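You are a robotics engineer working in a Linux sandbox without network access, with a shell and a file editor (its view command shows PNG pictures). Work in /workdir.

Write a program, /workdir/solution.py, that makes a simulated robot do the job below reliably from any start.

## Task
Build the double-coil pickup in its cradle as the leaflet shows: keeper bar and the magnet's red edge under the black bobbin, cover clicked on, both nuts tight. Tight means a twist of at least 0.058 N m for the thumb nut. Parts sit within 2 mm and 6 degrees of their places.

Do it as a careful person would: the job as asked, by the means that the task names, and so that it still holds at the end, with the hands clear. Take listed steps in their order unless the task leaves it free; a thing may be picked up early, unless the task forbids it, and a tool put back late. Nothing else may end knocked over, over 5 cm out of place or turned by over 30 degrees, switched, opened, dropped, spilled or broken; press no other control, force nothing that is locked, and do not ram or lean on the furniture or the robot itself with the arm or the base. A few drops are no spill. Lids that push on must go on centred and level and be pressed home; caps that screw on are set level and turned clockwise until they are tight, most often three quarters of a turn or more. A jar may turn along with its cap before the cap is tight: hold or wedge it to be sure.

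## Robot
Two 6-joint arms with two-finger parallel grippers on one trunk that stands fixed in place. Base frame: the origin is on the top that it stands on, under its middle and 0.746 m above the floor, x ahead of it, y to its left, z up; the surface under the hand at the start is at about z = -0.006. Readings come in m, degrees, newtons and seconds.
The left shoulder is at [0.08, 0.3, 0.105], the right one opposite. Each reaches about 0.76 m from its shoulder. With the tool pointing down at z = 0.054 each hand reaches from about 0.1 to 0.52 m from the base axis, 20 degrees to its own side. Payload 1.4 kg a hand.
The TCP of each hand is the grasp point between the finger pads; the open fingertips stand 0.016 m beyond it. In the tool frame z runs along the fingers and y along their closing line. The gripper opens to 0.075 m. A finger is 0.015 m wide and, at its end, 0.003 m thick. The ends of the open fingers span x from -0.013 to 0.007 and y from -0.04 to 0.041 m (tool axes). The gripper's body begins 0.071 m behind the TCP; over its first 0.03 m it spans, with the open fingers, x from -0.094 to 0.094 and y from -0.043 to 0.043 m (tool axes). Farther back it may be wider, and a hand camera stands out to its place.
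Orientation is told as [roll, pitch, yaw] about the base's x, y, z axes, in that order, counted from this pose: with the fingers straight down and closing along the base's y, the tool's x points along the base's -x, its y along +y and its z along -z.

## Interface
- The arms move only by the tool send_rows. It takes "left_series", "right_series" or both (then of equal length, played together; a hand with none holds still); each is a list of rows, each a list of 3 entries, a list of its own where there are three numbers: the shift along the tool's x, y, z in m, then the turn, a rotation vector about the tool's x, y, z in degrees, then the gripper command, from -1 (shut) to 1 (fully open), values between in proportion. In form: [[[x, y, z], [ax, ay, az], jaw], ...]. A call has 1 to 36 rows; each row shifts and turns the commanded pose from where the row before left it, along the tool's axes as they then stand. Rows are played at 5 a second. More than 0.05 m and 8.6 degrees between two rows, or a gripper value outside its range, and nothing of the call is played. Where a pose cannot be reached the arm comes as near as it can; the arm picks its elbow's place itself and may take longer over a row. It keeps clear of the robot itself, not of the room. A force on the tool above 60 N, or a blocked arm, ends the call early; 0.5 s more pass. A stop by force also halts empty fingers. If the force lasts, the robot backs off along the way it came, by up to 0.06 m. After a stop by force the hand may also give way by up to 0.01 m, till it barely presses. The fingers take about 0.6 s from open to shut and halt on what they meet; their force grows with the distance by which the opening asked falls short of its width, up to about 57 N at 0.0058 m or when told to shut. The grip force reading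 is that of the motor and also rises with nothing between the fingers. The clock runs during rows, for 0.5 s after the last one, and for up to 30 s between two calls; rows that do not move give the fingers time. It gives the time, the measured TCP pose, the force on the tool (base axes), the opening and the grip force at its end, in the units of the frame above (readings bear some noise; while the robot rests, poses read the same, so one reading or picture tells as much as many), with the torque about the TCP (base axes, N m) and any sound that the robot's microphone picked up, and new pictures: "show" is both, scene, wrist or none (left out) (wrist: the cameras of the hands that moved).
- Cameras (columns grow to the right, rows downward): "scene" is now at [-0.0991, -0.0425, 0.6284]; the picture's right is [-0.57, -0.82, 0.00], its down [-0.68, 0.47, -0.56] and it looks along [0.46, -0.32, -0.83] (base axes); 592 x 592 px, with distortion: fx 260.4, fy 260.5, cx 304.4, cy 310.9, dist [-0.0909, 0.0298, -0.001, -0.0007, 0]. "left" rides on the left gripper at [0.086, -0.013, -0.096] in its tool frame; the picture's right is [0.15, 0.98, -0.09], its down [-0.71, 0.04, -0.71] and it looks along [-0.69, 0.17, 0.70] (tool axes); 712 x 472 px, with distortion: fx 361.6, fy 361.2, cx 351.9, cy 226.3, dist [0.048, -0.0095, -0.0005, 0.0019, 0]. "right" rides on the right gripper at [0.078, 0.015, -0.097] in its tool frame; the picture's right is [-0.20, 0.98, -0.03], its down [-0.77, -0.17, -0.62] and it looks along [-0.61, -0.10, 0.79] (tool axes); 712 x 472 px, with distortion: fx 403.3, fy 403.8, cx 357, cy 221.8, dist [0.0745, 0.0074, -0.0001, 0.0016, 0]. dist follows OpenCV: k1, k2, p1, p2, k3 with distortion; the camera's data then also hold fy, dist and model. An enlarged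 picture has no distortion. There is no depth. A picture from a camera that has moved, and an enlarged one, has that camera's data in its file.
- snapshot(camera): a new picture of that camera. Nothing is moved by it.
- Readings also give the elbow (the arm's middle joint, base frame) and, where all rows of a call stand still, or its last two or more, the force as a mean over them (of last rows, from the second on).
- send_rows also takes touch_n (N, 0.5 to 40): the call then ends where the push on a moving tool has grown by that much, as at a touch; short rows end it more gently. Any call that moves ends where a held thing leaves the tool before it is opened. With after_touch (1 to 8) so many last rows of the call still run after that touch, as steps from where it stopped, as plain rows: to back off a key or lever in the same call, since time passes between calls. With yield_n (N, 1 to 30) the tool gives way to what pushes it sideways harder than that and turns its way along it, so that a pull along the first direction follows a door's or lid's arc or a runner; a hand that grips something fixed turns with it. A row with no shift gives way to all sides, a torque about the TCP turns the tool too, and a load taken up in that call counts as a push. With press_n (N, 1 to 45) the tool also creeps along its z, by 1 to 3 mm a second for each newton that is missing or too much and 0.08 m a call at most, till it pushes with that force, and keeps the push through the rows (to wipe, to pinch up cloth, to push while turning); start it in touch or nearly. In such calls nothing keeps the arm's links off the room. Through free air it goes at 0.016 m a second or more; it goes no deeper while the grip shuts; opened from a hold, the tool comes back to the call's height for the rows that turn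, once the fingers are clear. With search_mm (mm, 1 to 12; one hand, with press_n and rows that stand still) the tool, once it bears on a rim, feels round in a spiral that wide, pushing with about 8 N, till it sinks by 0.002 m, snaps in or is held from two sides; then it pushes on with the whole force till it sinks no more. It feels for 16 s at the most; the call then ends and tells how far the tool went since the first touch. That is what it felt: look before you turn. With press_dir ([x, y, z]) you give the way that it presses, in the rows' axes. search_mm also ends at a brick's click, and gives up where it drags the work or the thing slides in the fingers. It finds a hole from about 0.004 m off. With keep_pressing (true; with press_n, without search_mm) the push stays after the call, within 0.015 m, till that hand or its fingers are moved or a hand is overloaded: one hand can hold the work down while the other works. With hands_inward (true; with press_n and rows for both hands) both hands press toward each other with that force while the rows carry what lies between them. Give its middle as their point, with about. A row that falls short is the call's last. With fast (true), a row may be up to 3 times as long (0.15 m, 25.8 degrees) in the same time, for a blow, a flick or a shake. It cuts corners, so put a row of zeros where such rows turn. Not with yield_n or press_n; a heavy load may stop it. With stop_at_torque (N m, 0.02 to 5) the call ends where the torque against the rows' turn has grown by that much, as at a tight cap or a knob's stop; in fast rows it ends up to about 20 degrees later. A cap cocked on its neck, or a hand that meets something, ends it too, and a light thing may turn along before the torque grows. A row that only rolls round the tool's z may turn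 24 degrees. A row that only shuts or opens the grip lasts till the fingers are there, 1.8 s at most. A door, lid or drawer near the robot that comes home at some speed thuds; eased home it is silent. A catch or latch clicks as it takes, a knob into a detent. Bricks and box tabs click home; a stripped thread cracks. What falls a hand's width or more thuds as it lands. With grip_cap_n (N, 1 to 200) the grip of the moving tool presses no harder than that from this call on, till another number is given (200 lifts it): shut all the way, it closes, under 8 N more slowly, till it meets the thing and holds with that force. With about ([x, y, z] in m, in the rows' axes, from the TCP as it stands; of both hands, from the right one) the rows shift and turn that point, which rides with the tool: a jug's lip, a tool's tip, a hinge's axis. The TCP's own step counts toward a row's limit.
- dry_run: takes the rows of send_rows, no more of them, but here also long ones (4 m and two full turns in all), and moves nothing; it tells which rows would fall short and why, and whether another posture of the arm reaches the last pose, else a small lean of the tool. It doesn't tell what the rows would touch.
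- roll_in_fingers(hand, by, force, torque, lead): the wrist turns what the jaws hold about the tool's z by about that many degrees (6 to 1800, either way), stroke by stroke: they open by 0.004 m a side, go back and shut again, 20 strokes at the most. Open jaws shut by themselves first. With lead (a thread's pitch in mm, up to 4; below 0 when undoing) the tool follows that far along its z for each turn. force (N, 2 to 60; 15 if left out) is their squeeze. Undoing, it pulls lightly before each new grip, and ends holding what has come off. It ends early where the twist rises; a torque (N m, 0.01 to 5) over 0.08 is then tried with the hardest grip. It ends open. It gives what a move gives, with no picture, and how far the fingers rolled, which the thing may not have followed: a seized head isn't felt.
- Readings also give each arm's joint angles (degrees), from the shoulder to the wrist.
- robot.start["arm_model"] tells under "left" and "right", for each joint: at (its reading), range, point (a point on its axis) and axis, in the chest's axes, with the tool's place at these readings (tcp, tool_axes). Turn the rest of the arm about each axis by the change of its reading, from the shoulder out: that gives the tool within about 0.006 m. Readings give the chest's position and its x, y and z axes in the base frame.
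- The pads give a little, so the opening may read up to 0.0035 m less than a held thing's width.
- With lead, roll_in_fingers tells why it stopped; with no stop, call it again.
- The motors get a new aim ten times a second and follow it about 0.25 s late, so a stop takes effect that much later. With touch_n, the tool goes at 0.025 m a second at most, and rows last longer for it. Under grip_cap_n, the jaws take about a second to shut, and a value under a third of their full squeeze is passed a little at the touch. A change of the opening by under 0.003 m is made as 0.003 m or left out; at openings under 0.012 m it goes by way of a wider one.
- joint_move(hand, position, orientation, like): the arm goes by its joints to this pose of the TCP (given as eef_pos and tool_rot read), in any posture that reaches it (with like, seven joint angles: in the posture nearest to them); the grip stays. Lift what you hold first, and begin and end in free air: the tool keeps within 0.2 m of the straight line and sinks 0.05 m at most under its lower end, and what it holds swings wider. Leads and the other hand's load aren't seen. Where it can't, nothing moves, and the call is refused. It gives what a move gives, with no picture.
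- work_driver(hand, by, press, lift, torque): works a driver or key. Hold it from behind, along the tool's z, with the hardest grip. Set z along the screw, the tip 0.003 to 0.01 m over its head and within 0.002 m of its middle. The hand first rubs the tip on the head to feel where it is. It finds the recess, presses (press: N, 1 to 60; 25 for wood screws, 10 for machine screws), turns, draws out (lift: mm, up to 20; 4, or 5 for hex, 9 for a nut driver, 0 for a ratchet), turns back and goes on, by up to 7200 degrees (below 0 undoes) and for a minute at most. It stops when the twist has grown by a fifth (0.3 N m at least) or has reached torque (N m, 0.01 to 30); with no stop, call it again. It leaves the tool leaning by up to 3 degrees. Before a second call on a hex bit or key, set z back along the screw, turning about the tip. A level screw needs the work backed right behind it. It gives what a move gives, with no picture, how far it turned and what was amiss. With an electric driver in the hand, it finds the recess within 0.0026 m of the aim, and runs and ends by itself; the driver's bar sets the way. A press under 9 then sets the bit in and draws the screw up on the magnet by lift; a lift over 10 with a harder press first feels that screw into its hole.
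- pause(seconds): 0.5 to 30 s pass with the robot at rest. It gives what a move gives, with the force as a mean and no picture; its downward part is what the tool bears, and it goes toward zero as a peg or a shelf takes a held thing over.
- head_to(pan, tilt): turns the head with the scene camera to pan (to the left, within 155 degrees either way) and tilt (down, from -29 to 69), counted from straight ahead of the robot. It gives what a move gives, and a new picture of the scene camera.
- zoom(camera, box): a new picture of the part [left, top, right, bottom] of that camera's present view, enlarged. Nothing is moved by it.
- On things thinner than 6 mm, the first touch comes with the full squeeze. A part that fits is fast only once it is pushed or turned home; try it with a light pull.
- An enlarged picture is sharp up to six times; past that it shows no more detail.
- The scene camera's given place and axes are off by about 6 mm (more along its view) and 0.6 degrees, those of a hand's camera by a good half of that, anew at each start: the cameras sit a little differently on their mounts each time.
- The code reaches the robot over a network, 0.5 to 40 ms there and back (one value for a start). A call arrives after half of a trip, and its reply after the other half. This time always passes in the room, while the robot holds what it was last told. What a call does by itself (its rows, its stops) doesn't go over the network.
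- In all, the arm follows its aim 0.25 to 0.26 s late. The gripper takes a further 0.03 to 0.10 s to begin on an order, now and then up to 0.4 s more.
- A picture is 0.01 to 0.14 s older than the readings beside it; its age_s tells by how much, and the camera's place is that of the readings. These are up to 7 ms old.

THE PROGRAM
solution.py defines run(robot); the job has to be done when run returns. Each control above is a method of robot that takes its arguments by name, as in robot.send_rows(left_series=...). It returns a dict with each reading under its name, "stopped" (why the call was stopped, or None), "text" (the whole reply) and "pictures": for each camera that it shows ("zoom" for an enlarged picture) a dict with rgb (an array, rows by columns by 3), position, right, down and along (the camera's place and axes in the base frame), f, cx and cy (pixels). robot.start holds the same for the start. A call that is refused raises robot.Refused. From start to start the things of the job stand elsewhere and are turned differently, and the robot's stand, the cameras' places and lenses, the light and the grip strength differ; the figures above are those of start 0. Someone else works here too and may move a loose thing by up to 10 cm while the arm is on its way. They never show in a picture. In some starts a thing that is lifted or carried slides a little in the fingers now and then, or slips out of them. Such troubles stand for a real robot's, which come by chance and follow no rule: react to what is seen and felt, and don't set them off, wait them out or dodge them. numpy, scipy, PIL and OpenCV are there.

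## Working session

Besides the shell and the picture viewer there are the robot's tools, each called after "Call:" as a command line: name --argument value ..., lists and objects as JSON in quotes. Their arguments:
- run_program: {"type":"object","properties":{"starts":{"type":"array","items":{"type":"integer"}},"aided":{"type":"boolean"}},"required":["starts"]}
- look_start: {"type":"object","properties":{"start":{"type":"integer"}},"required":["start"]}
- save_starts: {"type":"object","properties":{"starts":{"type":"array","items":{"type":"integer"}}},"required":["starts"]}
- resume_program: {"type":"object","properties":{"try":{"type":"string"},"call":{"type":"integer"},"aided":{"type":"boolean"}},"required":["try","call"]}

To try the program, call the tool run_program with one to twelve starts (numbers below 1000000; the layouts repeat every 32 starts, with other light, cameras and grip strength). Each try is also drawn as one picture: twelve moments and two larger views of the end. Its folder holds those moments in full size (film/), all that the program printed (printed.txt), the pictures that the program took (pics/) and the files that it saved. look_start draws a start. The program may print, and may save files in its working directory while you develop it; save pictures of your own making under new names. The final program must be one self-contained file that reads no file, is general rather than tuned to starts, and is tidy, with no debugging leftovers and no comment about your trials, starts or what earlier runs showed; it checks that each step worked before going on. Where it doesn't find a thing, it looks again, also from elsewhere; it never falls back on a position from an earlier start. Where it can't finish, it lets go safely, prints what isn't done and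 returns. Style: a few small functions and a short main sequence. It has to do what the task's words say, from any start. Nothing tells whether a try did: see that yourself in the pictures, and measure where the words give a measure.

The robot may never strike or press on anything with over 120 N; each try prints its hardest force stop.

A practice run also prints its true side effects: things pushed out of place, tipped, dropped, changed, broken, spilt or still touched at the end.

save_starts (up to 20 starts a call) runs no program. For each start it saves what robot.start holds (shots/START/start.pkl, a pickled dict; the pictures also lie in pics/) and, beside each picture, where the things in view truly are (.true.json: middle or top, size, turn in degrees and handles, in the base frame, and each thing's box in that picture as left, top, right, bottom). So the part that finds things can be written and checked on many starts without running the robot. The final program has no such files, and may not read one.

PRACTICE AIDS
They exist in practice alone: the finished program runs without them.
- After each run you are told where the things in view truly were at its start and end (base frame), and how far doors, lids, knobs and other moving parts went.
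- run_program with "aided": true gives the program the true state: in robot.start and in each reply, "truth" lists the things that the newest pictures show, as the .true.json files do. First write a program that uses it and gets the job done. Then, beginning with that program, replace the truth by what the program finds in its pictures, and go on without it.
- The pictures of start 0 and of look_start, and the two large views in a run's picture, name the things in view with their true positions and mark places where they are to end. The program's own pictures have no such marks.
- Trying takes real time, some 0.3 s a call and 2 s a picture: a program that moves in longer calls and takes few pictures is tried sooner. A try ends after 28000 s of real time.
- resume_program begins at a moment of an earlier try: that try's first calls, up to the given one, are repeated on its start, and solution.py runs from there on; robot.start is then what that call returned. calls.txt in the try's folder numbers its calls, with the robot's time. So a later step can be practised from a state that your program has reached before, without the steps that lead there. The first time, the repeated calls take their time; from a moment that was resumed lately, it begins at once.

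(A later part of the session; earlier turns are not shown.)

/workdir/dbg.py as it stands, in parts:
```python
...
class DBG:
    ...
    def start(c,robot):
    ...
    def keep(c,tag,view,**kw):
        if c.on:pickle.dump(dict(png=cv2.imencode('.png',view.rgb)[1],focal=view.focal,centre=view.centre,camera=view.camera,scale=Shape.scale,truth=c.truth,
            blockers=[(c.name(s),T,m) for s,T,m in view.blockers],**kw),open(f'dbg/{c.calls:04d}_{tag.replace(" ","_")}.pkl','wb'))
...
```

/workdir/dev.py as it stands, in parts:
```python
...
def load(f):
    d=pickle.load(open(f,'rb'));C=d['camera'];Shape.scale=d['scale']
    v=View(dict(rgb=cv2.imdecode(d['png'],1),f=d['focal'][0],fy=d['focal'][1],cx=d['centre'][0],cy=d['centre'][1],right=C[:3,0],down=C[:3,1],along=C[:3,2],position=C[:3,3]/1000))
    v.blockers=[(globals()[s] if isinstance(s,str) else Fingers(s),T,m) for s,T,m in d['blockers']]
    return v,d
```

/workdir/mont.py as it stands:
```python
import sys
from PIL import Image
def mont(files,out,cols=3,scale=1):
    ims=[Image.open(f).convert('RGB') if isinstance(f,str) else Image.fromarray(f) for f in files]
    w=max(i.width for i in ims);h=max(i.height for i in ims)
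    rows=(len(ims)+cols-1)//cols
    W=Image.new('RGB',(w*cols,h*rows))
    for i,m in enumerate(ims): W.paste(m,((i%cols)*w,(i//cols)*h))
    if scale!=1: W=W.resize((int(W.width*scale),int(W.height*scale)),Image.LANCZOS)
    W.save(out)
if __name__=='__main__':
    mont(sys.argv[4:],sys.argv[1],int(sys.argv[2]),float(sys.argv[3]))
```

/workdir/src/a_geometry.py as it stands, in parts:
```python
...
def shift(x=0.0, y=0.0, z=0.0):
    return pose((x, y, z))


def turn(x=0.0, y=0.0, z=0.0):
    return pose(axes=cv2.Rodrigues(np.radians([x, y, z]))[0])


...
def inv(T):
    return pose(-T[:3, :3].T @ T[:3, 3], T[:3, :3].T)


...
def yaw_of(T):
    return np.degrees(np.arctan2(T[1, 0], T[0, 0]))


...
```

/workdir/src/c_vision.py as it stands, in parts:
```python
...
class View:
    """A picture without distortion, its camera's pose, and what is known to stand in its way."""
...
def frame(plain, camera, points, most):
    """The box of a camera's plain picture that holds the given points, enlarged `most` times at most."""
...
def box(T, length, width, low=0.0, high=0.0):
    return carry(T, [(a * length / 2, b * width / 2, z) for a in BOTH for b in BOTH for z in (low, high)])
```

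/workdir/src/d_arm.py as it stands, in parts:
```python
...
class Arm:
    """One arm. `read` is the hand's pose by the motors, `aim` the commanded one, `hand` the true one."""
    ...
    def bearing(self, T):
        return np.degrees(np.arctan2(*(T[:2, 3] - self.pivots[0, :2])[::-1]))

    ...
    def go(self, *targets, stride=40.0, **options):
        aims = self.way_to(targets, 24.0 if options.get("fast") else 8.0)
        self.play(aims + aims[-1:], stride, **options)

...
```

```bash
cd /workdir && cat src/f_job.py e.py dbg.py dev.py build.py
```

```text
# ---------------------------------------------------------------- the job

class Job:
    def __init__(self, robot):
        self.robot = robot
        self.right, self.left = Arm(robot, "right"), Arm(robot, "left")
        self.cradle = None
        self.seated = {}

    def spot(self, x=0.0, y=0.0, z=0.0):
        """A pose given at nominal size in the cradle's frame."""
        return self.cradle @ shift(*np.array([x, y, z]) * Shape.scale)

    def travel(self, arm, target, run_in=20.0):
        """Rise, cross over everything, and come in along the fingers."""
        clear = self.spot(z=SCREW_TOP)[2, 3] + 28
        ends = [arm.hand @ shift(z=10), target @ shift(z=run_in)]
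        tops = [arm.within_reach(shift(z=max(0.0, clear - T[2, 3])) @ T) for T in ends]
        arm.go(arm.within_reach(ends[0]), *tops, arm.within_reach(ends[1]))
        arm.go(target, stride=8)

    def learn_fingers(self, arm):
        view = arm.look(box(arm.hand, 24, 105, -3, 25))
        view.blockers, fingers = [], Fingers(arm.opening)
        T = explore(view, fingers, arm.hand, [4, 4, 4, 0.01, 0.01, 0.01], (16, 12, 8, 6, 4, 3, 2, 1.5, 1))
        fit = refine(view, fingers, T, [5, 5, 5, 0.1, 0.1, 0.1])
        DBG.log('fingers', fit.share, six_of(inv(arm.hand) @ fit.T)); DBG.pic('fingers', view, [(fingers, fit.T)])  #D
        arm.camera = inv(fit.T) @ view.camera

    def calibrate(self):
        arm, sights = self.right, []
        side = self.spot(z=PLATE) @ turn(z=180)
        ahead = shift(*side[:3, 3]) @ turn(z=arm.bearing(side))
        stops = [ahead @ shift(z=60), ahead @ turn(z=-70) @ shift(-15, 0, 45), ahead @ turn(z=-75) @ shift(-100, 0, 55), ahead @ shift(50, 0, 70) @ turn(x=18),
                 ahead @ shift(-30, 0, 45) @ turn(x=-15, y=-15), side @ shift(-90, 0, 55), side @ shift(-10, 0, 35)]
        for k, stop in enumerate(stops):
            self.travel(arm, stop) if k == 0 else arm.go(arm.within_reach(stop))
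            if k == 0:
                self.learn_fingers(arm)
            self.sight(sights, False)
        arm.open_to(30)
        arm.go(self.spot(z=PLATE + 6) @ turn(z=180), stride=6)
        self.sight(sights, False)
        arm.sink(self.spot(z=PLATE - 6) @ turn(z=180), TOUCH + 2)
        self.sight(sights, True)
        arm.camera = turn(*arm.errors[13:16]) @ arm.camera
        arm.errors[13:16] = 0
        arm.go(arm.hand @ shift(z=30))

    def sight(self, sights, touching):
        arm = self.right
        view = arm.look(box(self.cradle, 145, 85, -10, 20))
        loose = 1.0 if len(sights) < 3 else 0.5
        T = explore(view, CRADLE, self.cradle, loose * np.array([7, 7, 5, 2, 2, 3]), (16, 12, 8, 8, 6, 4, 3, 2, 1.5, 1))
        fit = refine(view, CRADLE, T, [10] * 6)
        if touching:
            fit = locate(view, BASE, fit.T, [0.5, 0.5, 0.1, 0.05, 0.05, 0.5])
        DBG.pic('sight', view, [(CRADLE, fit.T)], '%.2f' % fit.share); DBG.keep('sight', view, guess=self.cradle)  #D
        seen = inv(view.camera) @ fit.T
        sights.append((arm.read, arm.angles, pose(seen[:3, 3] / Shape.scale, seen[:3, :3]), touching))
        doubt = np.r_[0.01, 2, 2, 2, 2, 3, 0.5, 0.5, 2, 1.5, 1, 1, 1, 0.25, 0.25, 0.25, 1, 1]

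        def misfit(x):
            cradle, rows = self.cradle @ shift(*x[18:21]) @ turn(z=x[21]), [x[:18] / doubt, [(x[22] - 1) / 0.03]]
            for read, angles, seen, touch in sights:
                in_hand = arm.camera @ pose(seen[:3, 3] * x[22], seen[:3, :3])
                rows.append(gap(cradle, arm.truly(read, angles, x[:18]) @ in_hand) / [0.5, 0.5, 0.3, 0.15, 0.15, 0.2])
                rows.append([touch * (inv(in_hand)[2, 3] - PLATE * x[22]) / 0.1])
            return np.concatenate(rows)

        result = least_squares(misfit, np.r_[arm.errors, 0, 0, 0, 0, Shape.scale], x_scale="jac", max_nfev=12)
        x = result.x
        arm.errors, Shape.scale = x[:18], x[22]
        self.cradle = self.cradle @ shift(*x[18:21]) @ turn(z=x[21])
        DBG.log('sight', fit.share, 'cost', result.cost, 'scale %.4f' % x[22], six_of(self.cradle), x[:18] if touching else '')  #D

    def measure(self, arm, part, guess, spread):
        view = arm.look(box(guess, *part.size[:2] + 8 * spread[0], 0, part.size[2]), 5)
        fit = locate(view, part.shape, guess, spread)
        DBG.log('measure', part.name, fit.share, six_of(inv(guess) @ fit.T), 'z', (inv(self.cradle) @ fit.T)[2, 3] / Shape.scale); DBG.pic('measure', view, [(part.shape, fit.T)], '%.2f' % fit.share); DBG.keep('measure', view, guess=guess, part=part.name, fit=fit.T)  #D
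        return fit.T

    def pick(self, part, guess):
        arm = self.right
        if part.round:
            guess = shift(*guess[:3, 3]) @ turn(z=arm.bearing(guess))
        elif part.name != "magnet" and abs(wrap(yaw_of(guess) - arm.bearing(guess))) > 90:
            guess = guess @ turn(z=180)
        grasp = shift(z=part.hold * Shape.scale)
        arm.trim = np.zeros(6)
        arm.jaw = WIDE_OPEN
        self.travel(arm, guess @ shift(z=25) @ grasp)
        T = self.measure(arm, part, guess, np.array([4, 4, 2, 0.4, 0.4, 3]))
        arm.jaw = min(WIDE_OPEN, part.size[1] + 30)
        arm.go(T @ shift(z=8) @ grasp, stride=6)
        T = self.measure(arm, part, T, np.array([1.5, 1.5, 1.5, 0.3, 0.3, 1]))
        arm.jaw = min(WIDE_OPEN, part.size[1] + 10)
        if part.round:
            arm.sink(T @ shift(z=-20), step=2.5)
            ground = arm.hand[2, 3]
            arm.go(T @ shift(z=4) @ grasp, stride=8)
            T = along_sight(T, arm.hand @ arm.camera, ground + (RESTS - BOARD) * Shape.scale)
            T = self.measure(arm, part, T, np.array([1.5, 1.5, 0.02, 0.3, 0.3, 1]))
        arm.sink(T @ grasp, step=3)
        arm.settle(T @ grasp, 1.0, 0.8)
        for attempt in range(5):
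            if attempt:
                arm.open_to(part.size[1] + 10)
                arm.nudge([0, 0, gap(arm.hand, T @ grasp)[2], 0, 0, 0])
            arm.grip(25)
            DBG.log('gripped', arm.opening, part.size[1] * Shape.scale, six_of(inv(T @ grasp) @ arm.hand))  #D
            if abs(gap(arm.hand, T @ grasp)[2]) < (0.6 if part.floor - part.hold > part.entry - 3 else 1.5):
                break
        return inv(grasp @ offset(six_of(inv(T @ grasp) @ arm.hand) * [1, 0, 1, 0, 1, 0]))

    def built(self):
        return Group([(BASE, np.eye(4))] + [(part.shape, T) for part, T in self.seated.items()])

    def register(self, view):
        """Correct the hand's pose, and the view's, by where the work is seen."""
        arm, built = self.right, self.built()
        view.move(arm.truly(arm.read, arm.angles, arm.errors) @ inv(arm.hand))
        fit = locate(view, built, self.cradle, [1.2, 1.2, 0.4, 0.15, 0.15, 0.5])
        DBG.pic('work', view, [(built, fit.T)] + [b[:2] for b in view.blockers[1:]], '%.2f' % fit.share)  #D
        view.move(self.cradle @ inv(fit.T))
        arm.trim = gap(arm.truly(arm.read, arm.angles, arm.errors), view.camera @ inv(arm.camera))
        return fit

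    def watch(self, part, held):
        """One picture tells how the part sits in the fingers, and where the hand is over the work."""
        arm = self.right
        view = arm.look(np.vstack([box(self.spot(), 104, 50, 0, 25), box(arm.hand @ held, *part.size[:2] + 4, 0, part.size[2])]))
        DBG.keep('watch', view, part=part.name, hand=arm.hand, held=held, cradle=self.cradle, seated={p.name: T for p, T in self.seated.items()})  #D
        own = locate(view, part.shape, arm.hand @ held, [1, 0.3, 0.5, 0.4, 1, 0.4])
        held = inv(arm.hand) @ own.T
        view.blockers.append((part.shape, own.T, 0.8))
        fit = self.register(view)
        DBG.log('watch', own.share, 'held', six_of(held).round(1), fit.share, fit.count, 'trim', arm.trim[:3].round(1), 'off', six_of(inv(self.spot(*part.at) @ turn(z=180)) @ arm.hand @ held).round(1), 'F', arm.push)  #D
        return held

    def insert(self, part, gripped):
        """Set the part down on its guides, lifting it and aiming anew until it goes on."""
        arm = self.right
        seat = self.spot(*part.at) @ turn(z=90 if part.round else 180)
        entry = part.entry * Shape.scale
        self.travel(arm, seat @ shift(z=entry + 6) @ inv(gripped))
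        for k in range(20):
            held = self.watch(part, gripped)
            lowest = max(part.seat * Shape.scale, part.floor * Shape.scale + held[2, 3])
            x, y, z = (inv(seat) @ arm.hand @ held)[:3, 3]
            if (z < entry - 1.3 and norm([x, y]) < 1.5) or (z < lowest + 0.6 and norm([x / 2, y]) < 0.4):
                break
            aim = seat @ shift(*carry(turn(z=137.5 * k), [0.3 * np.sqrt(max(0, k - 2)), 0, 0]))
            arm.settle(aim @ shift(z=max(entry, lowest) + 1.7) @ inv(held), 0.5, 0.9)
            if k:
                arm.sink(aim @ shift(z=entry - 2.5) @ inv(held))
        else:
            raise Trouble("the " + part.name + " does not go on")
        sunk = arm.sink(seat @ shift(z=lowest) @ inv(held), TOUCH + 2, 2)
        DBG.log('SUNK', part.name, sunk, 'pecks', k); self.watch(part, gripped)  #D

    def release(self, part):
        arm = self.right
        arm.open_to(arm.opening + 8)
        arm.go(arm.hand @ shift(z=20), stride=8)

    def inspect(self, part):
        arm = self.right
        arm.jaw = WIDE_OPEN
        arm.go(self.spot(z=44) @ turn(z=90 if part.round else 180))
        view = arm.look(box(self.spot(), 112, 60, 0, 30))
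        DBG.keep('inspect', view, part=part.name, cradle=self.cradle, seated={p.name: T for p, T in self.seated.items()})  #D
        seat = self.spot(*part.at, part.seat)
        view.blockers.append((part.shape, seat, 1.0))
        self.register(view)
        view.blockers[-1] = (self.built(), self.cradle, -0.5)
        fit = locate(view, part.shape, seat, [1, 1, 1.5, 2, 2, 1])
        DBG.log('INSPECT', part.name, fit.share, six_of(inv(seat) @ fit.T)); DBG.pic('inspect', view, [(part.shape, fit.T)], '%.2f' % fit.share)  #D
        return inv(self.cradle) @ fit.T

    def press(self, part, force):
        arm = self.right
        top = self.spot(*part.at, part.seat + part.size[2]) @ turn(z=180)
        arm.open_to(32 * Shape.scale if part.shape is COVER else 0)
        arm.go(top @ shift(z=8), stride=8)
        arm.settle(top @ shift(z=6), 0.7, 1.5)
        arm.sink(top @ shift(z=-3), step=2)
        arm.sink(top @ shift(z=-12), force, 4)
        arm.go(top @ shift(z=15), stride=8)

    def stroke(self, part, start, end, torque, pace=15):
        """Turn the gripped nut about its screw, bearing lightly down on it."""
        arm = self.right
        height = arm.hand[2, 3]
        try:
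            arm.go(*self.arc(part, start, end, height - 2, pace)[1:], fast=pace > 8, stop_at_torque=torque)
        except Trouble:
            pass
        DBG.log('stroke', bool(arm.reply["stopped"]), wrap(yaw_of(arm.hand) - arm.bearing(arm.hand)), arm.reply['right_ft_torque'][2], arm.reply['right_contact_force'], six_of(inv(self.spot(*part.at)) @ arm.hand)[:3].round(1), arm.reply['right_finger_force'])  #D
        return bool(arm.reply["stopped"])

    def arc(self, part, start, end, height, pace):
        axis = shift(*self.spot(*part.at)[:2, 3], height)
        yaws = self.right.bearing(axis) + np.linspace(start, end, int(abs(end - start) / pace) + 2)
        return [axis @ turn(z=yaw) for yaw in yaws]


NAMES={'keeper bar':'steel keeper bar','magnet':'bar magnet','cover':'pickup cover','left sleeve':'height sleeve','right sleeve':'height sleeve','left nut':'thumb nut','right nut':'thumb nut'}
def run(robot):
    robot=DBG.start(robot);job=Job(robot);a=job.right
    def at(arm,az,r,z): return shift(*arm.pivots[0,:2])@turn(z=az)@shift(r,0,z)
    a.go(at(a,-100,280,110));robot.head_to(pan=-25,tilt=58);truth=dict(DBG.truth)
    def tp(t): return shift(t['centre'][0]*1000,t['centre'][1]*1000,t['foot_top_z'][0]*1000)@turn(z=t['yaw'])
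    C=job.cradle=tp(truth['pickup base plate'][0]);DBG.log('true scale',truth['humbucker work board'][0]['size'][0]/.56*100)
    job.calibrate()
    for p in PARTS[6:10]:
        DBG.save(job,p.name)
        if p.round:
            w=job.spot(235,-30,70);a.go(a.hand@shift(z=30),shift(*w[:3,3])@turn(z=a.bearing(w)));robot.snapshot(camera='right');truth=dict(DBG.truth)
        t=min(truth[NAMES.get(p.name,p.name)],key=lambda t:t['centre'][2])
        g=job.cradle@inv(C)@tp(t)
        if p.name=='magnet':g=g@turn(z=180*(abs(wrap(yaw_of(g)-a.bearing(g)))>90));MAGNET.rims=Shape([Prism(60,12.05,.2,0,3.2)],1).rims
        held=job.pick(p,g);job.insert(p,held)
        if 'nut' in p.name:
            def again(F,y0,y):
                z=job.spot(z=26)[2,3];a.open_to(22);a.go(*job.arc(p,wrap(yaw_of(a.hand)-a.bearing(a.hand)),y,z+1,20),fast=True)
                v=a.look(box(job.spot(*p.at),30,30,15,35),6);DBG.pic('nut',v,[]);DBG.keep('nut',v,cradle=job.cradle);DBG.log('nut',F,[(t['foot_top_z'][0],t['yaw']) for t in DBG.truth['thumb nut'][:1]+DBG.truth['pickup base plate']])
                a.settle(job.arc(p,y,y,z,9)[0],1.2,1.2);a.grip(F)
            job.stroke(p,0,-100,.08);stops=0
            for k in range(15):
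                again(20,-100,100);stops+=job.stroke(p,100,-100,.08) and k>9
                if stops:break
            for F,tq in((20,.08),(20,.12),(20,.2),(30,.2),(30,.3),(45,.45),(57,1)):
                again(F,0,20);job.stroke(p,20,-20,tq,4)
            again(20,0,0)
        job.release(p);T=job.inspect(p)
        if p.name=='cover': job.press(p,42);T=job.inspect(p)
        job.seated[p]=shift(*six_of(T)[:2]*(p.name!='cover'),p.seat*Shape.scale)@turn(z=yaw_of(T))
    a.go(a.hand@shift(z=40))
    DBG.log('spent',DBG.spent,time.time()-DBG.t0)
import pickle,time,os
class DBG:
    spent={};f=None;n=0;t0=time.time();on=False;truth={};robot=None;t=0
    @classmethod
    def start(c,robot):
        c.on=True;c.f=open('log.txt','w',buffering=1);c.m=open('moves.txt','w',buffering=1);os.makedirs('dbg',exist_ok=True);c.robot=robot;c.calls=0
        np.set_printoptions(suppress=True,linewidth=200,precision=2)
        c.see(robot.start)
        class Wrap:
            start=robot.start;Refused=robot.Refused
            def __getattr__(s,k):
                def call(**kw):
                    t0=time.time();d=getattr(robot,k)(**kw);c.spent[k]=c.spent.get(k,0)+time.time()-t0;c.calls+=1;c.see(d);c.t=d.get('t',c.t)
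                    x=[l for l in d['text'].split('\n') if not l.startswith(('t:','left_','right_','chest','head','right joints','left joints')) and 'times; it has' not in l]
                    if x and k!='dry_run':c.log('TEXT',k,' | '.join(x)[:400])
                    return d
                return call
        return Wrap()
    @classmethod
    def see(c,d):
        new={}
        for t in d.get('truth') or []:new.setdefault(t['name'],[]).append(t)
        c.truth.update(new)
    @classmethod
    def log(c,*a):
        if c.on:print(f'[{c.calls} {c.t:.0f}s]',*[round(float(x),2) if isinstance(x,(float,np.floating)) else x for x in a],file=c.f)
    @classmethod
    def move(c,arm,aim):
        if c.on:print(c.calls,arm.side[0],'hand',six_of(arm.hand).round(1),'lag',gap(aim,arm.read).round(1),'F',arm.reply[arm.side+'_contact_force'],'w',round(arm.opening,1),arm.reply[arm.side+'_finger_force'],file=c.m)
    @classmethod
    def pic(c,tag,view,items,text=''):
        if not c.on:return
        c.n+=1;im=view.rgb.copy()
        for shape,T in items:
            b=view.blockers;view.blockers=[x for x in b if not (x[0] is shape and norm(x[1][:3,3]-T[:3,3])<3)];P,D=view.edges(shape,T);view.blockers=b
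            if not len(P):continue
            m=view.match(carry(T,P),D@T[:3,:3].T,0)
            for p,g in zip(view.project(carry(T,P)),m):cv2.circle(im,(int(round(p[0]*16)),int(round(p[1]*16))),10,(0,255,0) if g>.15 else (255,0,255),-1,cv2.LINE_AA,4)
        t=f'{c.calls} {tag} {text}';cv2.putText(im,t,(3,16),0,.6,(0,0,0),3);cv2.putText(im,t,(3,16),0,.6,(255,255,0),1)
        cv2.imwrite(f'dbg/{c.calls:04d}_{tag.replace(" ","_")}.jpg',im[...,::-1])
    @classmethod
    def keep(c,tag,view,**kw):
        if c.on:pickle.dump(dict(png=cv2.imencode('.png',view.rgb)[1],focal=view.focal,centre=view.centre,camera=view.camera,scale=Shape.scale,truth=c.truth,
            blockers=[(c.name(s),T,m) for s,T,m in view.blockers],**kw),open(f'dbg/{c.calls:04d}_{tag.replace(" ","_")}.pkl','wb'))
    @classmethod
    def name(c,s):
        return s.half*2 if isinstance(s,Fingers) else [k for k,v in globals().items() if v is s][0]
    @classmethod
    def save(c,job,tag):
        d={k:v for k,v in vars(job).items() if k not in('robot','right','left','scene')}
        d={k:({p.name:T for p,T in v.items()} if isinstance(v,dict) else v) for k,v in d.items()}
        arms={s:{k:v for k,v in vars(getattr(job,s)).items() if k not in('robot','reply')} for s in('right','left')}
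        pickle.dump((d,arms,Shape.scale,c.calls,c.truth,job.robot.start),open(f'state_{tag.replace(" ","_")}.pkl','wb'));c.log('SAVED',tag)
    @classmethod
    def restore(c,robot,f):
        d,arms,scale,c.calls,truth,start=pickle.load(open(f,'rb'));c.truth={**truth,**c.truth};robot.start=start;job=Job(robot);by={p.name:p for p in PARTS};Shape.scale=scale
        for k,v in d.items():setattr(job,k,{by[n]:T for n,T in v.items()} if isinstance(v,dict) else v)
        for s in arms:vars(getattr(job,s)).update(arms[s])
        return job
import glob,pickle,time,sys,json
for _f in sorted(glob.glob('/workdir/src/*.py')):
    exec(compile(open(_f).read(),_f,'exec'))
exec(open('/workdir/dbg.py').read())
from mont import mont
np.set_printoptions(suppress=True,linewidth=200,precision=2)
def draw(view,items,scale=1,crop=None):
    im=cv2.resize(view.rgb,None,fx=scale,fy=scale,interpolation=cv2.INTER_CUBIC)
    allp=[]
    for k,(shape,T) in enumerate(items):
        P,D=view.edges(shape,T)
        if not len(P): continue
        m=view.match(carry(T,P),D@T[:3,:3].T,0)
        px=(view.project(carry(T,P))+.5)*scale-.5;allp.append(px)
        for p,g in zip(px,m):
            cv2.circle(im,(int(round(p[0]*16)),int(round(p[1]*16))),12,(0,255,0) if g>.15 else (255,0,255),-1,cv2.LINE_AA,4)
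    if crop and allp:
        a=np.vstack(allp);c=((a.min(0)+a.max(0))/2).astype(int);w,h=crop
        x=int(np.clip(c[0]-w//2,0,max(0,im.shape[1]-w)));y=int(np.clip(c[1]-h//2,0,max(0,im.shape[0]-h)))
        im=im[y:y+h,x:x+w]
    return np.ascontiguousarray(im)
def label(im,t):
    im=np.ascontiguousarray(im);cv2.putText(im,t,(3,14),0,.5,(0,0,0),3);cv2.putText(im,t,(3,14),0,.5,(255,255,0),1);return im
def bundle(make,par,free,views,Ts,its=6,reach=3,verbose=True):
    """fit model parameters and one pose per view"""
    from scipy.spatial import cKDTree
    for it in range(its):
        sh=make(par);shs=[]
        for k in free:
            q=dict(par);q[k]+=0.002;shs.append(make(q))
        H=np.eye(len(free))*.3;g=np.zeros(len(free));keep=[];res=[]
        for i,v in enumerate(views):
            Ts[i]=T=refine(v,sh,Ts[i],[30]*6,reaches=(reach,)).T
            eye=carry(inv(T),v.camera[:3,3]);P,D=v.edges(sh,T)
            px,n=v.trace(carry(T,P),D@T[:3,:3].T)
            where,st=v.crossings(px,n,reach);tr=st/(st+3)/(1+(where/(.5*reach))**2)**2;pk=tr.argmax(1);r=where[np.arange(len(P)),pk];w=tr.max(1)
            J=np.stack([np.sum((v.project(carry(T@offset(s),P))-px)*n,1)/.01 for s in np.eye(6)*.01],1)
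            Jp=[]
            for s2 in shs:
                P2,_=s2.edges(eye);d,j=cKDTree(P2).query(P)
                Jp.append(np.clip(np.where(d<1,np.sum((v.project(carry(T,P2[j]))-px)*n,1)/.002,0),-30,30))
            Jp=np.array(Jp).T
            A=(J.T*w)@J+np.eye(6)*1e-3;B=(J.T*w)@Jp
            H+=(Jp.T*w)@Jp-B.T@np.linalg.solve(A,B);g+=(Jp.T*w)@r-B.T@np.linalg.solve(A,(J.T*w)@r)
            keep.append((A,B,(J.T*w)@r));res.append(np.mean(np.abs(r)<.7))
        dx=np.linalg.solve(H,g)
        for k,d in zip(free,dx):par[k]+=d
        for i,(A,B,b) in enumerate(keep):Ts[i]=Ts[i]@offset(np.linalg.solve(A,b-B@dx))
    if verbose: print({k:round(float(v),2) for k,v in par.items()},np.round(res,2))
    return par,Ts

def load(f):
    d=pickle.load(open(f,'rb'));C=d['camera'];Shape.scale=d['scale']
    v=View(dict(rgb=cv2.imdecode(d['png'],1),f=d['focal'][0],fy=d['focal'][1],cx=d['centre'][0],cy=d['centre'][1],right=C[:3,0],down=C[:3,1],along=C[:3,2],position=C[:3,3]/1000))
    v.blockers=[(globals()[s] if isinstance(s,str) else Fingers(s),T,m) for s,T,m in d['blockers']]
    return v,d
import sys,glob
src=''.join(open(f).read() for f in sorted(glob.glob('/workdir/src/*.py')))
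if sys.argv[1]=='final':
    src=''.join(l for l in src.splitlines(True) if not l.rstrip().endswith('#D')).rstrip()+'\n'
else:
    src+=open('/workdir/dbg.py').read()+''.join(open(f).read() for f in sys.argv[2:])
compile(src,'solution.py','exec');open('/workdir/solution.py','w').write(src);print(len(src.splitlines()),'lines')
```

```bash
cd /workdir && ls; ls runs; ls runs/009_start2 runs/009_start2/dbg | head -60; cat L; cat mont.py; ls shots/0 shots/0/pics; nproc; free -g
```

```text
L
build.py
dbg.py
dev.py
e.py
exp_lib.py
m1.py
m2.py
m3.py
m4.py
m5.py
m6.py
mont.py
pics
runs
shots
solution.py
src
start0
t1.py
tmp
002_start3
004_start3
005_start8
006_start3
006_start9
007_start9
008_start2
009_start2
010_start23
011_start23
011_start9
012_start23
013_start23
013_start9
014_start23
015_start23
016_start23
017_start23
017_start9
018_start23
018_start9
runs/009_start2:
calls.txt
dbg
film
film.png
log.txt
moves.txt
pics
printed.txt
solution.py

runs/009_start2/dbg:
0003_plain.pkl
0004_tile.pkl
0005_tile.pkl
0006_tile.pkl
0007_tile.pkl
#!/bin/bash
# L start [grep pattern] : newest log of that start
R=$(ls -d /workdir/runs/*_start$1 | tail -1); grep -E "${2:-.}" $R/log.txt | sed 's/  */ /g; s/\[ /[/g; s/ \]/]/g' | cut -c1-${3:-220}
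import sys
from PIL import Image
def mont(files,out,cols=3,scale=1):
    ims=[Image.open(f).convert('RGB') if isinstance(f,str) else Image.fromarray(f) for f in files]
    w=max(i.width for i in ims);h=max(i.height for i in ims)
    rows=(len(ims)+cols-1)//cols
    W=Image.new('RGB',(w*cols,h*rows))
    for i,m in enumerate(ims): W.paste(m,((i%cols)*w,(i//cols)*h))
    if scale!=1: W=W.resize((int(W.width*scale),int(W.height*scale)),Image.LANCZOS)
    W.save(out)
if __name__=='__main__':
    mont(sys.argv[4:],sys.argv[1],int(sys.argv[2]),float(sys.argv[3]))
shots/0:
pics
start.pkl

shots/0/pics:
000_left.json
000_left.png
000_left.true.json
000_right.json
000_right.png
000_right.true.json
000_scene.json
000_scene.png
000_scene.true.json
2
               total        used        free      shared  buff/cache   available
Mem:               3           0           3           0           0           3
Swap:              0           0           0
```

View /workdir/start0/pics/000_scene.png

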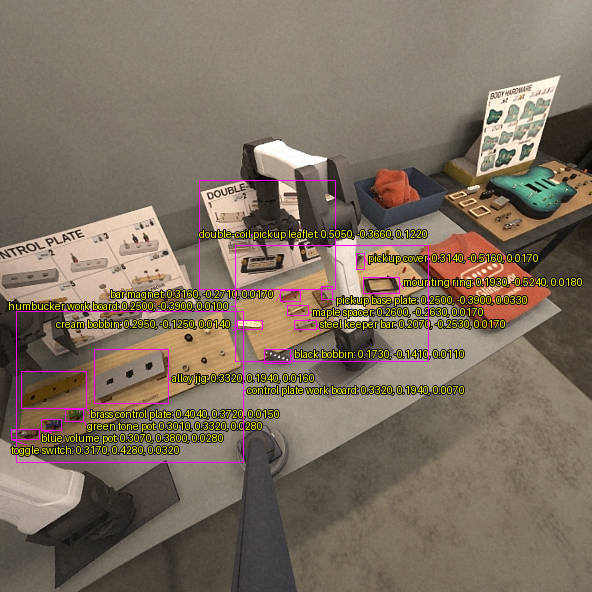

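```bash
cd /workdir && tail -25 runs/009_start2/solution.py; cat > t1.py <<'E'
from dev import *
fs=sorted(glob.glob('runs/009_start2/dbg/*tile.pkl'))
vs=[load(f) for f in fs]
mont([v.rgb for v,d in vs],'tmp/a.png',2)
for v,d in vs:print(v.focal,v.centre,v.camera[:3,3],v.camera[:3,2])
d=vs[0][1]
for k,t in d['truth'].items():print(k,[{a:b for a,b in x.items() if a not in('name','box')} for x in t][0])
E
python3 t1.py
```

```text
            for p,g in zip(view.project(carry(T,P)),m):cv2.circle(im,(int(round(p[0]*16)),int(round(p[1]*16))),10,(0,255,0) if g>.15 else (255,0,255),-1,cv2.LINE_AA,4)
        t=f'{c.calls} {tag} {text}';cv2.putText(im,t,(3,16),0,.6,(0,0,0),3);cv2.putText(im,t,(3,16),0,.6,(255,255,0),1)
        cv2.imwrite(f'dbg/{c.calls:04d}_{tag.replace(" ","_")}.jpg',im[...,::-1])
    @classmethod
    def keep(c,tag,view,**kw):
        if c.on:pickle.dump(dict(png=cv2.imencode('.png',view.rgb)[1],focal=view.focal,centre=view.centre,camera=view.camera,scale=Shape.scale,truth=c.truth,
            blockers=[(c.name(s),T,m) for s,T,m in view.blockers],**kw),open(f'dbg/{c.calls:04d}_{tag.replace(" ","_")}.pkl','wb'))
    @classmethod
    def name(c,s):
        return s.half*2 if isinstance(s,Fingers) else [k for k,v in globals().items() if v is s][0]
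def run(robot):
    """scene pictures with the arms parked, and wrist survey pictures, for the finder's development"""
    robot=DBG.start(robot);a=Arm(robot,'right');b=Arm(robot,'left')
    def at(arm,az,r,z): return shift(*arm.pivots[0,:2])@turn(z=az)@shift(r,0,z)
    a.go(at(a,-85,260,110));b.go(at(b,30,260,110))
    d=robot.head_to(pan=-25,tilt=58);plain=d['pictures']['scene'];v=View(plain);DBG.keep('plain',v)
    for y in (110,-100,-310,-520):
        d=robot.zoom(camera='scene',box=frame(plain,v.camera,box(shift(290,y,0),460,250),6));DBG.keep('tile',View(d['pictures']['zoom']))
    for az in (-55,-15,25,60):
        a.go(at(a,az,270,130)@turn(y=8));v=a.look(box(shift(*a.hand[:2,3]),600,600));DBG.keep('survey',v,hand=a.hand)
    v=a.look(box(a.hand,20,105,0,30));DBG.keep('fingers',v,hand=a.hand,w=a.opening)
    v=b.look(box(b.hand,20,105,0,30));DBG.keep('fingersl',v,hand=b.hand,w=b.opening)
    T=at(a,10,280,80)@turn(z=80);a.go(T);rnd=np.random.default_rng(0)
    for i in range(8):
        a.settle(T@shift(*rnd.normal(0,1,2),-i),.25,.5,20)
[796.5 796.5] [615.1 135.7] [-94.7 -30.3 626. ] [ 0.48 -0.22 -0.85]
[924. 924.] [392.4 226.3] [-94.7 -30.3 626. ] [ 0.48 -0.22 -0.85]
[1021.7 1021.7] [143.5 328.6] [-94.7 -30.3 626. ] [ 0.48 -0.22 -0.85]
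[1004.6 1004.6] [-79.2 426. ] [-94.7 -30.3 626. ] [ 0.48 -0.22 -0.85]
maple spacer {'centre': [0.324, -0.191, 0.013], 'size': [0.061, 0.005, 0.003], 'yaw': 90.0, 'tilt': 0, 'foot_top_z': [0.011, 0.014]}
steel keeper bar {'centre': [0.275, -0.196, 0.013], 'size': [0.061, 0.005, 0.003], 'yaw': 96.0, 'tilt': 0, 'foot_top_z': [0.011, 0.014]}
bar magnet {'centre': [0.384, -0.174, 0.013], 'size': [0.059, 0.012, 0.003], 'yaw': 77.0, 'tilt': 0, 'foot_top_z': [0.011, 0.014]}
black bobbin {'centre': [0.391, -0.011, -0.004], 'size': [0.066, 0.017, 0.011], 'yaw': -179.0, 'tilt': 180, 'foot_top_z': [-0.01, 0.002]}
cream bobbin {'centre': [0.143, -0.095, -0.004], 'size': [0.066, 0.017, 0.011], 'yaw': -8.0, 'tilt': 0, 'foot_top_z': [-0.01, 0.002]}
mounting ring {'centre': [0.333, -0.455, 0.013], 'size': [0.098, 0.049, 0.005], 'yaw': -101.0, 'tilt': 0, 'foot_top_z': [0.011, 0.016]}
pickup cover {'centre': [0.234, -0.292, 0.006], 'size': [0.069, 0.039, 0.016], 'yaw': 103.0, 'tilt': 27, 'foot_top_z': [-0.01, 0.022]}
control plate leaflet {'centre': [0.5, 0.315, 0.124], 'size': [0.423, 0.194, 0.267], 'yaw': -80.0, 'tilt': 0, 'foot_top_z': [-0.01, 0.258]}
alloy jig {'centre': [0.267, 0.278, 0.014], 'size': [0.184, 0.072, 0.019], 'yaw': -80.0, 'tilt': 0, 'foot_top_z': [0.005, 0.024]}
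control plate work board {'centre': [0.267, 0.278, 0.005], 'size': [0.572, 0.204, 0.029], 'yaw': -80.0, 'tilt': 0, 'foot_top_z': [-0.01, 0.019]}
black dome knob {'centre': [0.337, 0.113, 0.021], 'size': [0.02, 0.019, 0.018], 'yaw': -80.0, 'tilt': 0, 'foot_top_z': [0.012, 0.03]}
folded red t-shirt {'centre': [0.298, -0.792, 0.02], 'size': [0.286, 0.372, 0.02], 'yaw': -79.0, 'tilt': 0, 'foot_top_z': [0.01, 0.03]}
brass control plate {'centre': [0.284, 0.487, 0.013], 'size': [0.159, 0.037, 0.002], 'yaw': -80.0, 'tilt': 0, 'foot_top_z': [0.012, 0.014]}
large ring nut {'centre': [0.246, 0.129, 0.015], 'size': [0.019, 0.018, 0.006], 'yaw': -80.0, 'tilt': 0, 'foot_top_z': [0.012, 0.018]}
cream dome knob {'centre': [0.346, 0.057, 0.021], 'size': [0.02, 0.019, 0.018], 'yaw': -80.0, 'tilt': 0, 'foot_top_z': [0.012, 0.03]}
small black ring nut {'centre': [0.255, 0.077, 0.015], 'size': [0.016, 0.015, 0.006], 'yaw': -80.0, 'tilt': 0, 'foot_top_z': [0.012, 0.018]}
blue volume pot {'centre': [0.181, 0.463, 0.027], 'size': [0.018, 0.024, 0.045], 'yaw': -80.0, 'tilt': 0, 'foot_top_z': [0.005, 0.05]}
toggle switch {'centre': [0.175, 0.516, 0.032], 'size': [0.017, 0.013, 0.054], 'yaw': -80.0, 'tilt': 0, 'foot_top_z': [0.005, 0.058]}
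green tone pot {'centre': [0.19, 0.411, 0.027], 'size': [0.018, 0.024, 0.045], 'yaw': -80.0, 'tilt': 0, 'foot_top_z': [0.005, 0.05]}
```

View /workdir/tmp/a.png

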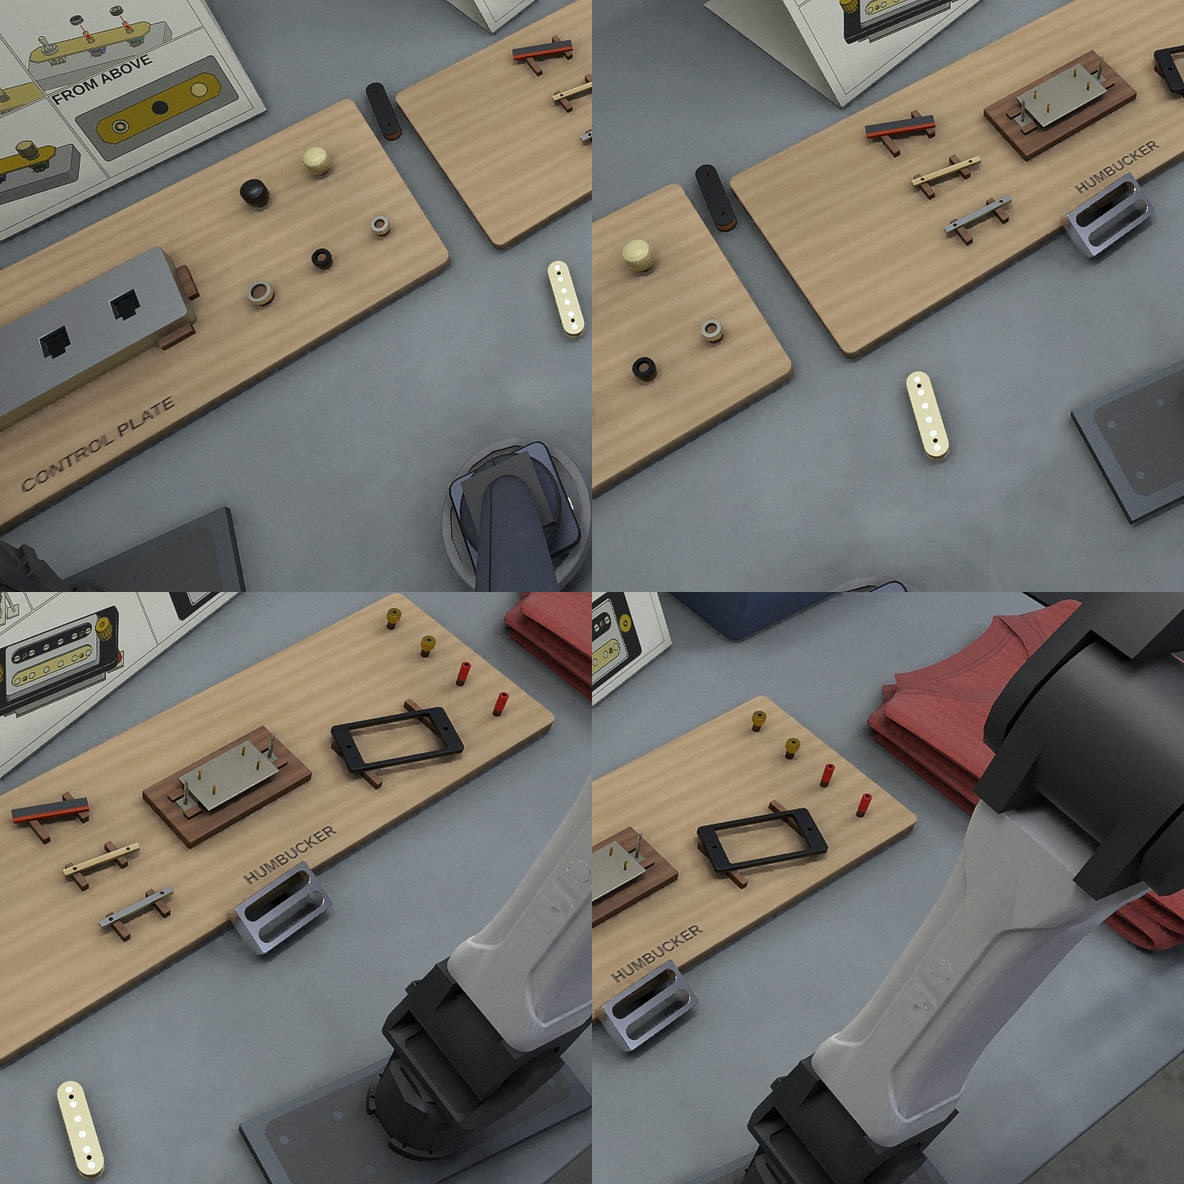

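```bash
cd /workdir && cat > t1.py <<'E'
from dev import *
def truth(s):
    out={}
    for f in glob.glob(f'shots/{s}/pics/*.true.json'):
        j=json.load(open(f))
        for t in (j if isinstance(j,list) else j.get('things',[])):out[t['name']]=t
    return out
def tp(t): return shift(*np.array(t['centre'])*1000)@turn(z=t['yaw'])
for s in range(32):
    T=truth(s);b=T.get('humbucker work board')
    if not b:print(s,'no board');continue
    B=tp(b);B[2,3]=b['foot_top_z'][0]*1000
    def rel(n,B=B):
        if n not in T:return '-'
        r=inv(B)@tp(T[n]);return '%4.0f %4.0f %4.0f'%(r[0,3],r[1,3],yaw_of(r))
    def part(n):
        return rel(n)+(' t%3d z%2.0f'%(T[n]['tilt'],T[n]['centre'][2]*1000-B[2,3]) if n in T else '')
    o=T.get('control plate work board')
    print('%2d'%s,'%3.0f %4.0f %4.0f s%.2f'%(B[0,3],B[1,3],b['yaw'],b['size'][0]/.56),'|ob',rel('control plate work board'),'%.2f'%(o['size'][0]/.56) if o else '','|lf',rel('double-coil pickup leaflet'),'|olf',rel('control plate leaflet',tp(o)) if o else '','|k',part('black bobbin'),'|c',part('cream bobbin'),'|cv',part('pickup cover'))
print(T['double-coil pickup leaflet'],T['control plate leaflet'])
E
python3 t1.py
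```

```text
 0 250 -390  -98 s1.01 |ob -590   -0    0 0.94 |lf  -59  249   -1 |olf - |k -236 -111  139 t 25 z17 |c -269    8  148 t  0 z20 |cv  116   81 -152 t  0 z23
1 no board
2 no board
3 no board
4 no board
5 no board
6 no board
 7 314 -353  -87 s0.97 |ob -591    1    0 1.03 |lf   14  240   -5 |olf    0  253    0 |k -263 -100  -71 t 24 z18 |c -263   75  -20 t  0 z19 |cv  134 -148  146 t  0 z 8
8 no board
 9 261 -332  -99 s1.03 |ob -590    2   -0 1.05 |lf   81  265    2 |olf    0  253   -0 |k -237  -76  175 t  0 z21 |c -289   36  180 t  0 z21 |cv    9  117   -0 t 27 z17
10 237 -331 -100 s1.00 |ob -591   -1   -0 0.95 |lf   17  290   -0 |olf   -0  254   -0 |k -257   51   95 t  0 z20 |c -251 -124   50 t 16 z13 |cv   70   69 -145 t  0 z22
11 326 -112  -77 s0.99 |ob -  |lf - |olf  |k -282  113 -171 t 90 z 8 |c -240  -84  -79 t  0 z19 |cv  -41  -98  -49 t  0 z21
12 no board
13 no board
14 no board
15 227 -336 -100 s0.96 |ob -590   -5   -0 0.95 |lf   49  277    8 |olf   -2  253   -0 |k -239   65 -175 t  0 z19 |c -255 -113  -79 t 17 z15 |cv   44   75 -140 t  0 z22
16 no board
17 234 -394 -100 s1.06 |ob -590   -0   -0 1.01 |lf   28  282   -6 |olf   -1  253   -0 |k -233  -36 -170 t  0 z21 |c -266   57  173 t  0 z21 |cv  168 -138 -107 t 12 z17
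18 no board
19 243 -337 -101 s1.01 |ob -589   -2    0 1.03 |lf   14  288   -1 |olf   -1  253    0 |k -259 -110 -124 t 23 z17 |c -257   69 -131 t  0 z20 |cv   32   95   32 t  0 z22
20 no board
21 no board
22 no board
23 260 -325  -99 s1.00 |ob -589   -0   -0 1.03 |lf  -33  270    9 |olf   -1  254   -0 |k -242  -94  -38 t  0 z20 |c -235   56  147 t  0 z20 |cv   51   59  158 t  0 z22
24 no board
25 299  -87  -82 s0.97 |ob -  |lf - |olf  |k -223  -19   54 t  0 z19 |c -233 -114  -13 t  0 z 6 |cv   13 -112  -21 t 18 z17
26 278 -374  -87 s0.98 |ob -590   -0    0 0.95 |lf   32  252   -1 |olf   -1  254    0 |k -242   44 -172 t  0 z19 |c -227 -144  -11 t  0 z 6 |cv  -44   81  -47 t  0 z22
27 no board
28 no board
29 no board
30 279  -55  -80 s0.94 |ob -  |lf  -32  226    2 |olf  |k -215  -27   12 t  0 z19 |c -248 -226  120 t  0 z 6 |cv    3 -153  167 t  0 z 8
31 300  -72  -80 s1.01 |ob -  |lf  -81  242    5 |olf  |k -282   27  151 t  1 z20 |c -255   69  -78 t  0 z20 |cv  -41   89  -24 t  0 z22Traceback (most recent call last):
  File "/workdir/t1.py", line 20, in <module>
    print(T['double-coil pickup leaflet'],T['control plate leaflet'])
                                          ~^^^^^^^^^^^^^^^^^^^^^^^^^
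KeyError: 'control plate leaflet'
```

```bash
cd /workdir && python3 - <<'E'
import pickle,numpy as np
for s in range(32):
    d=pickle.load(open(f'shots/{s}/start.pkl','rb'));l,r=d['left_eef_pos'],d['right_eef_pos']
    if abs(l[0]-.396)>.02 or abs(r[0]-.396)>.02:print(s,l,r,d['left_tool_rot'],d['right_tool_rot'])
E
cat > e_collect.py <<'E'
def run(robot):
    robot=DBG.start(robot);a=Arm(robot,'right')
    def at(arm,az,r,z): return shift(*arm.pivots[0,:2])@turn(z=az)@shift(r,0,z)
    for az,tag,ys in((-100,'A',(-600,-360,-120,120)),(50,'B',(-600,-360))):
        a.go(at(a,a.bearing(a.hand),230,130),at(a,az,230,130),fast=True,stride=100)
        d=robot.head_to(pan=-10,tilt=58);plain=d['pictures']['scene'];v=View(plain);DBG.keep(tag,v,angles=a.angles)
        for x in (130,400):
            for y in ys:
                d=robot.zoom(camera='scene',box=frame(plain,v.camera,box(shift(x,y,0),280,250),6));DBG.keep(tag,View(d['pictures']['zoom']))
E
python3 build.py dev e_collect.py
```

```text
2 [0.3967, 0.2963, 0.1179] [0.1888, -0.6277, 0.1203] [-0.1, 0.6, 0.0] [-0.8, 0.2, -0.1]
3 [0.3962, 0.2967, 0.1167] [0.1891, -0.6282, 0.1213] [-0.2, 1.0, 0.0] [-0.9, 0.1, -0.1]
5 [0.3977, 0.2965, 0.1144] [0.0861, -0.6408, 0.1264] [-0.3, 0.6, -0.1] [-0.5, 0.5, -0.2]
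12 [0.3975, 0.2965, 0.1194] [0.1887, -0.6277, 0.1209] [-0.2, 0.7, 0.0] [-0.8, 0.1, -0.2]
13 [0.3969, 0.297, 0.1162] [0.1885, -0.628, 0.1209] [-0.2, 0.8, 0.1] [-0.8, 0.2, -0.2]
16 [0.3979, 0.2967, 0.1173] [0.1876, -0.6285, 0.1215] [-0.3, 0.7, -0.1] [-0.9, 0.5, -0.3]
18 [0.3984, 0.2964, 0.1229] [0.1882, -0.628, 0.1215] [-0.3, 0.2, 0.0] [-1.0, 0.2, -0.1]
884 lines
```

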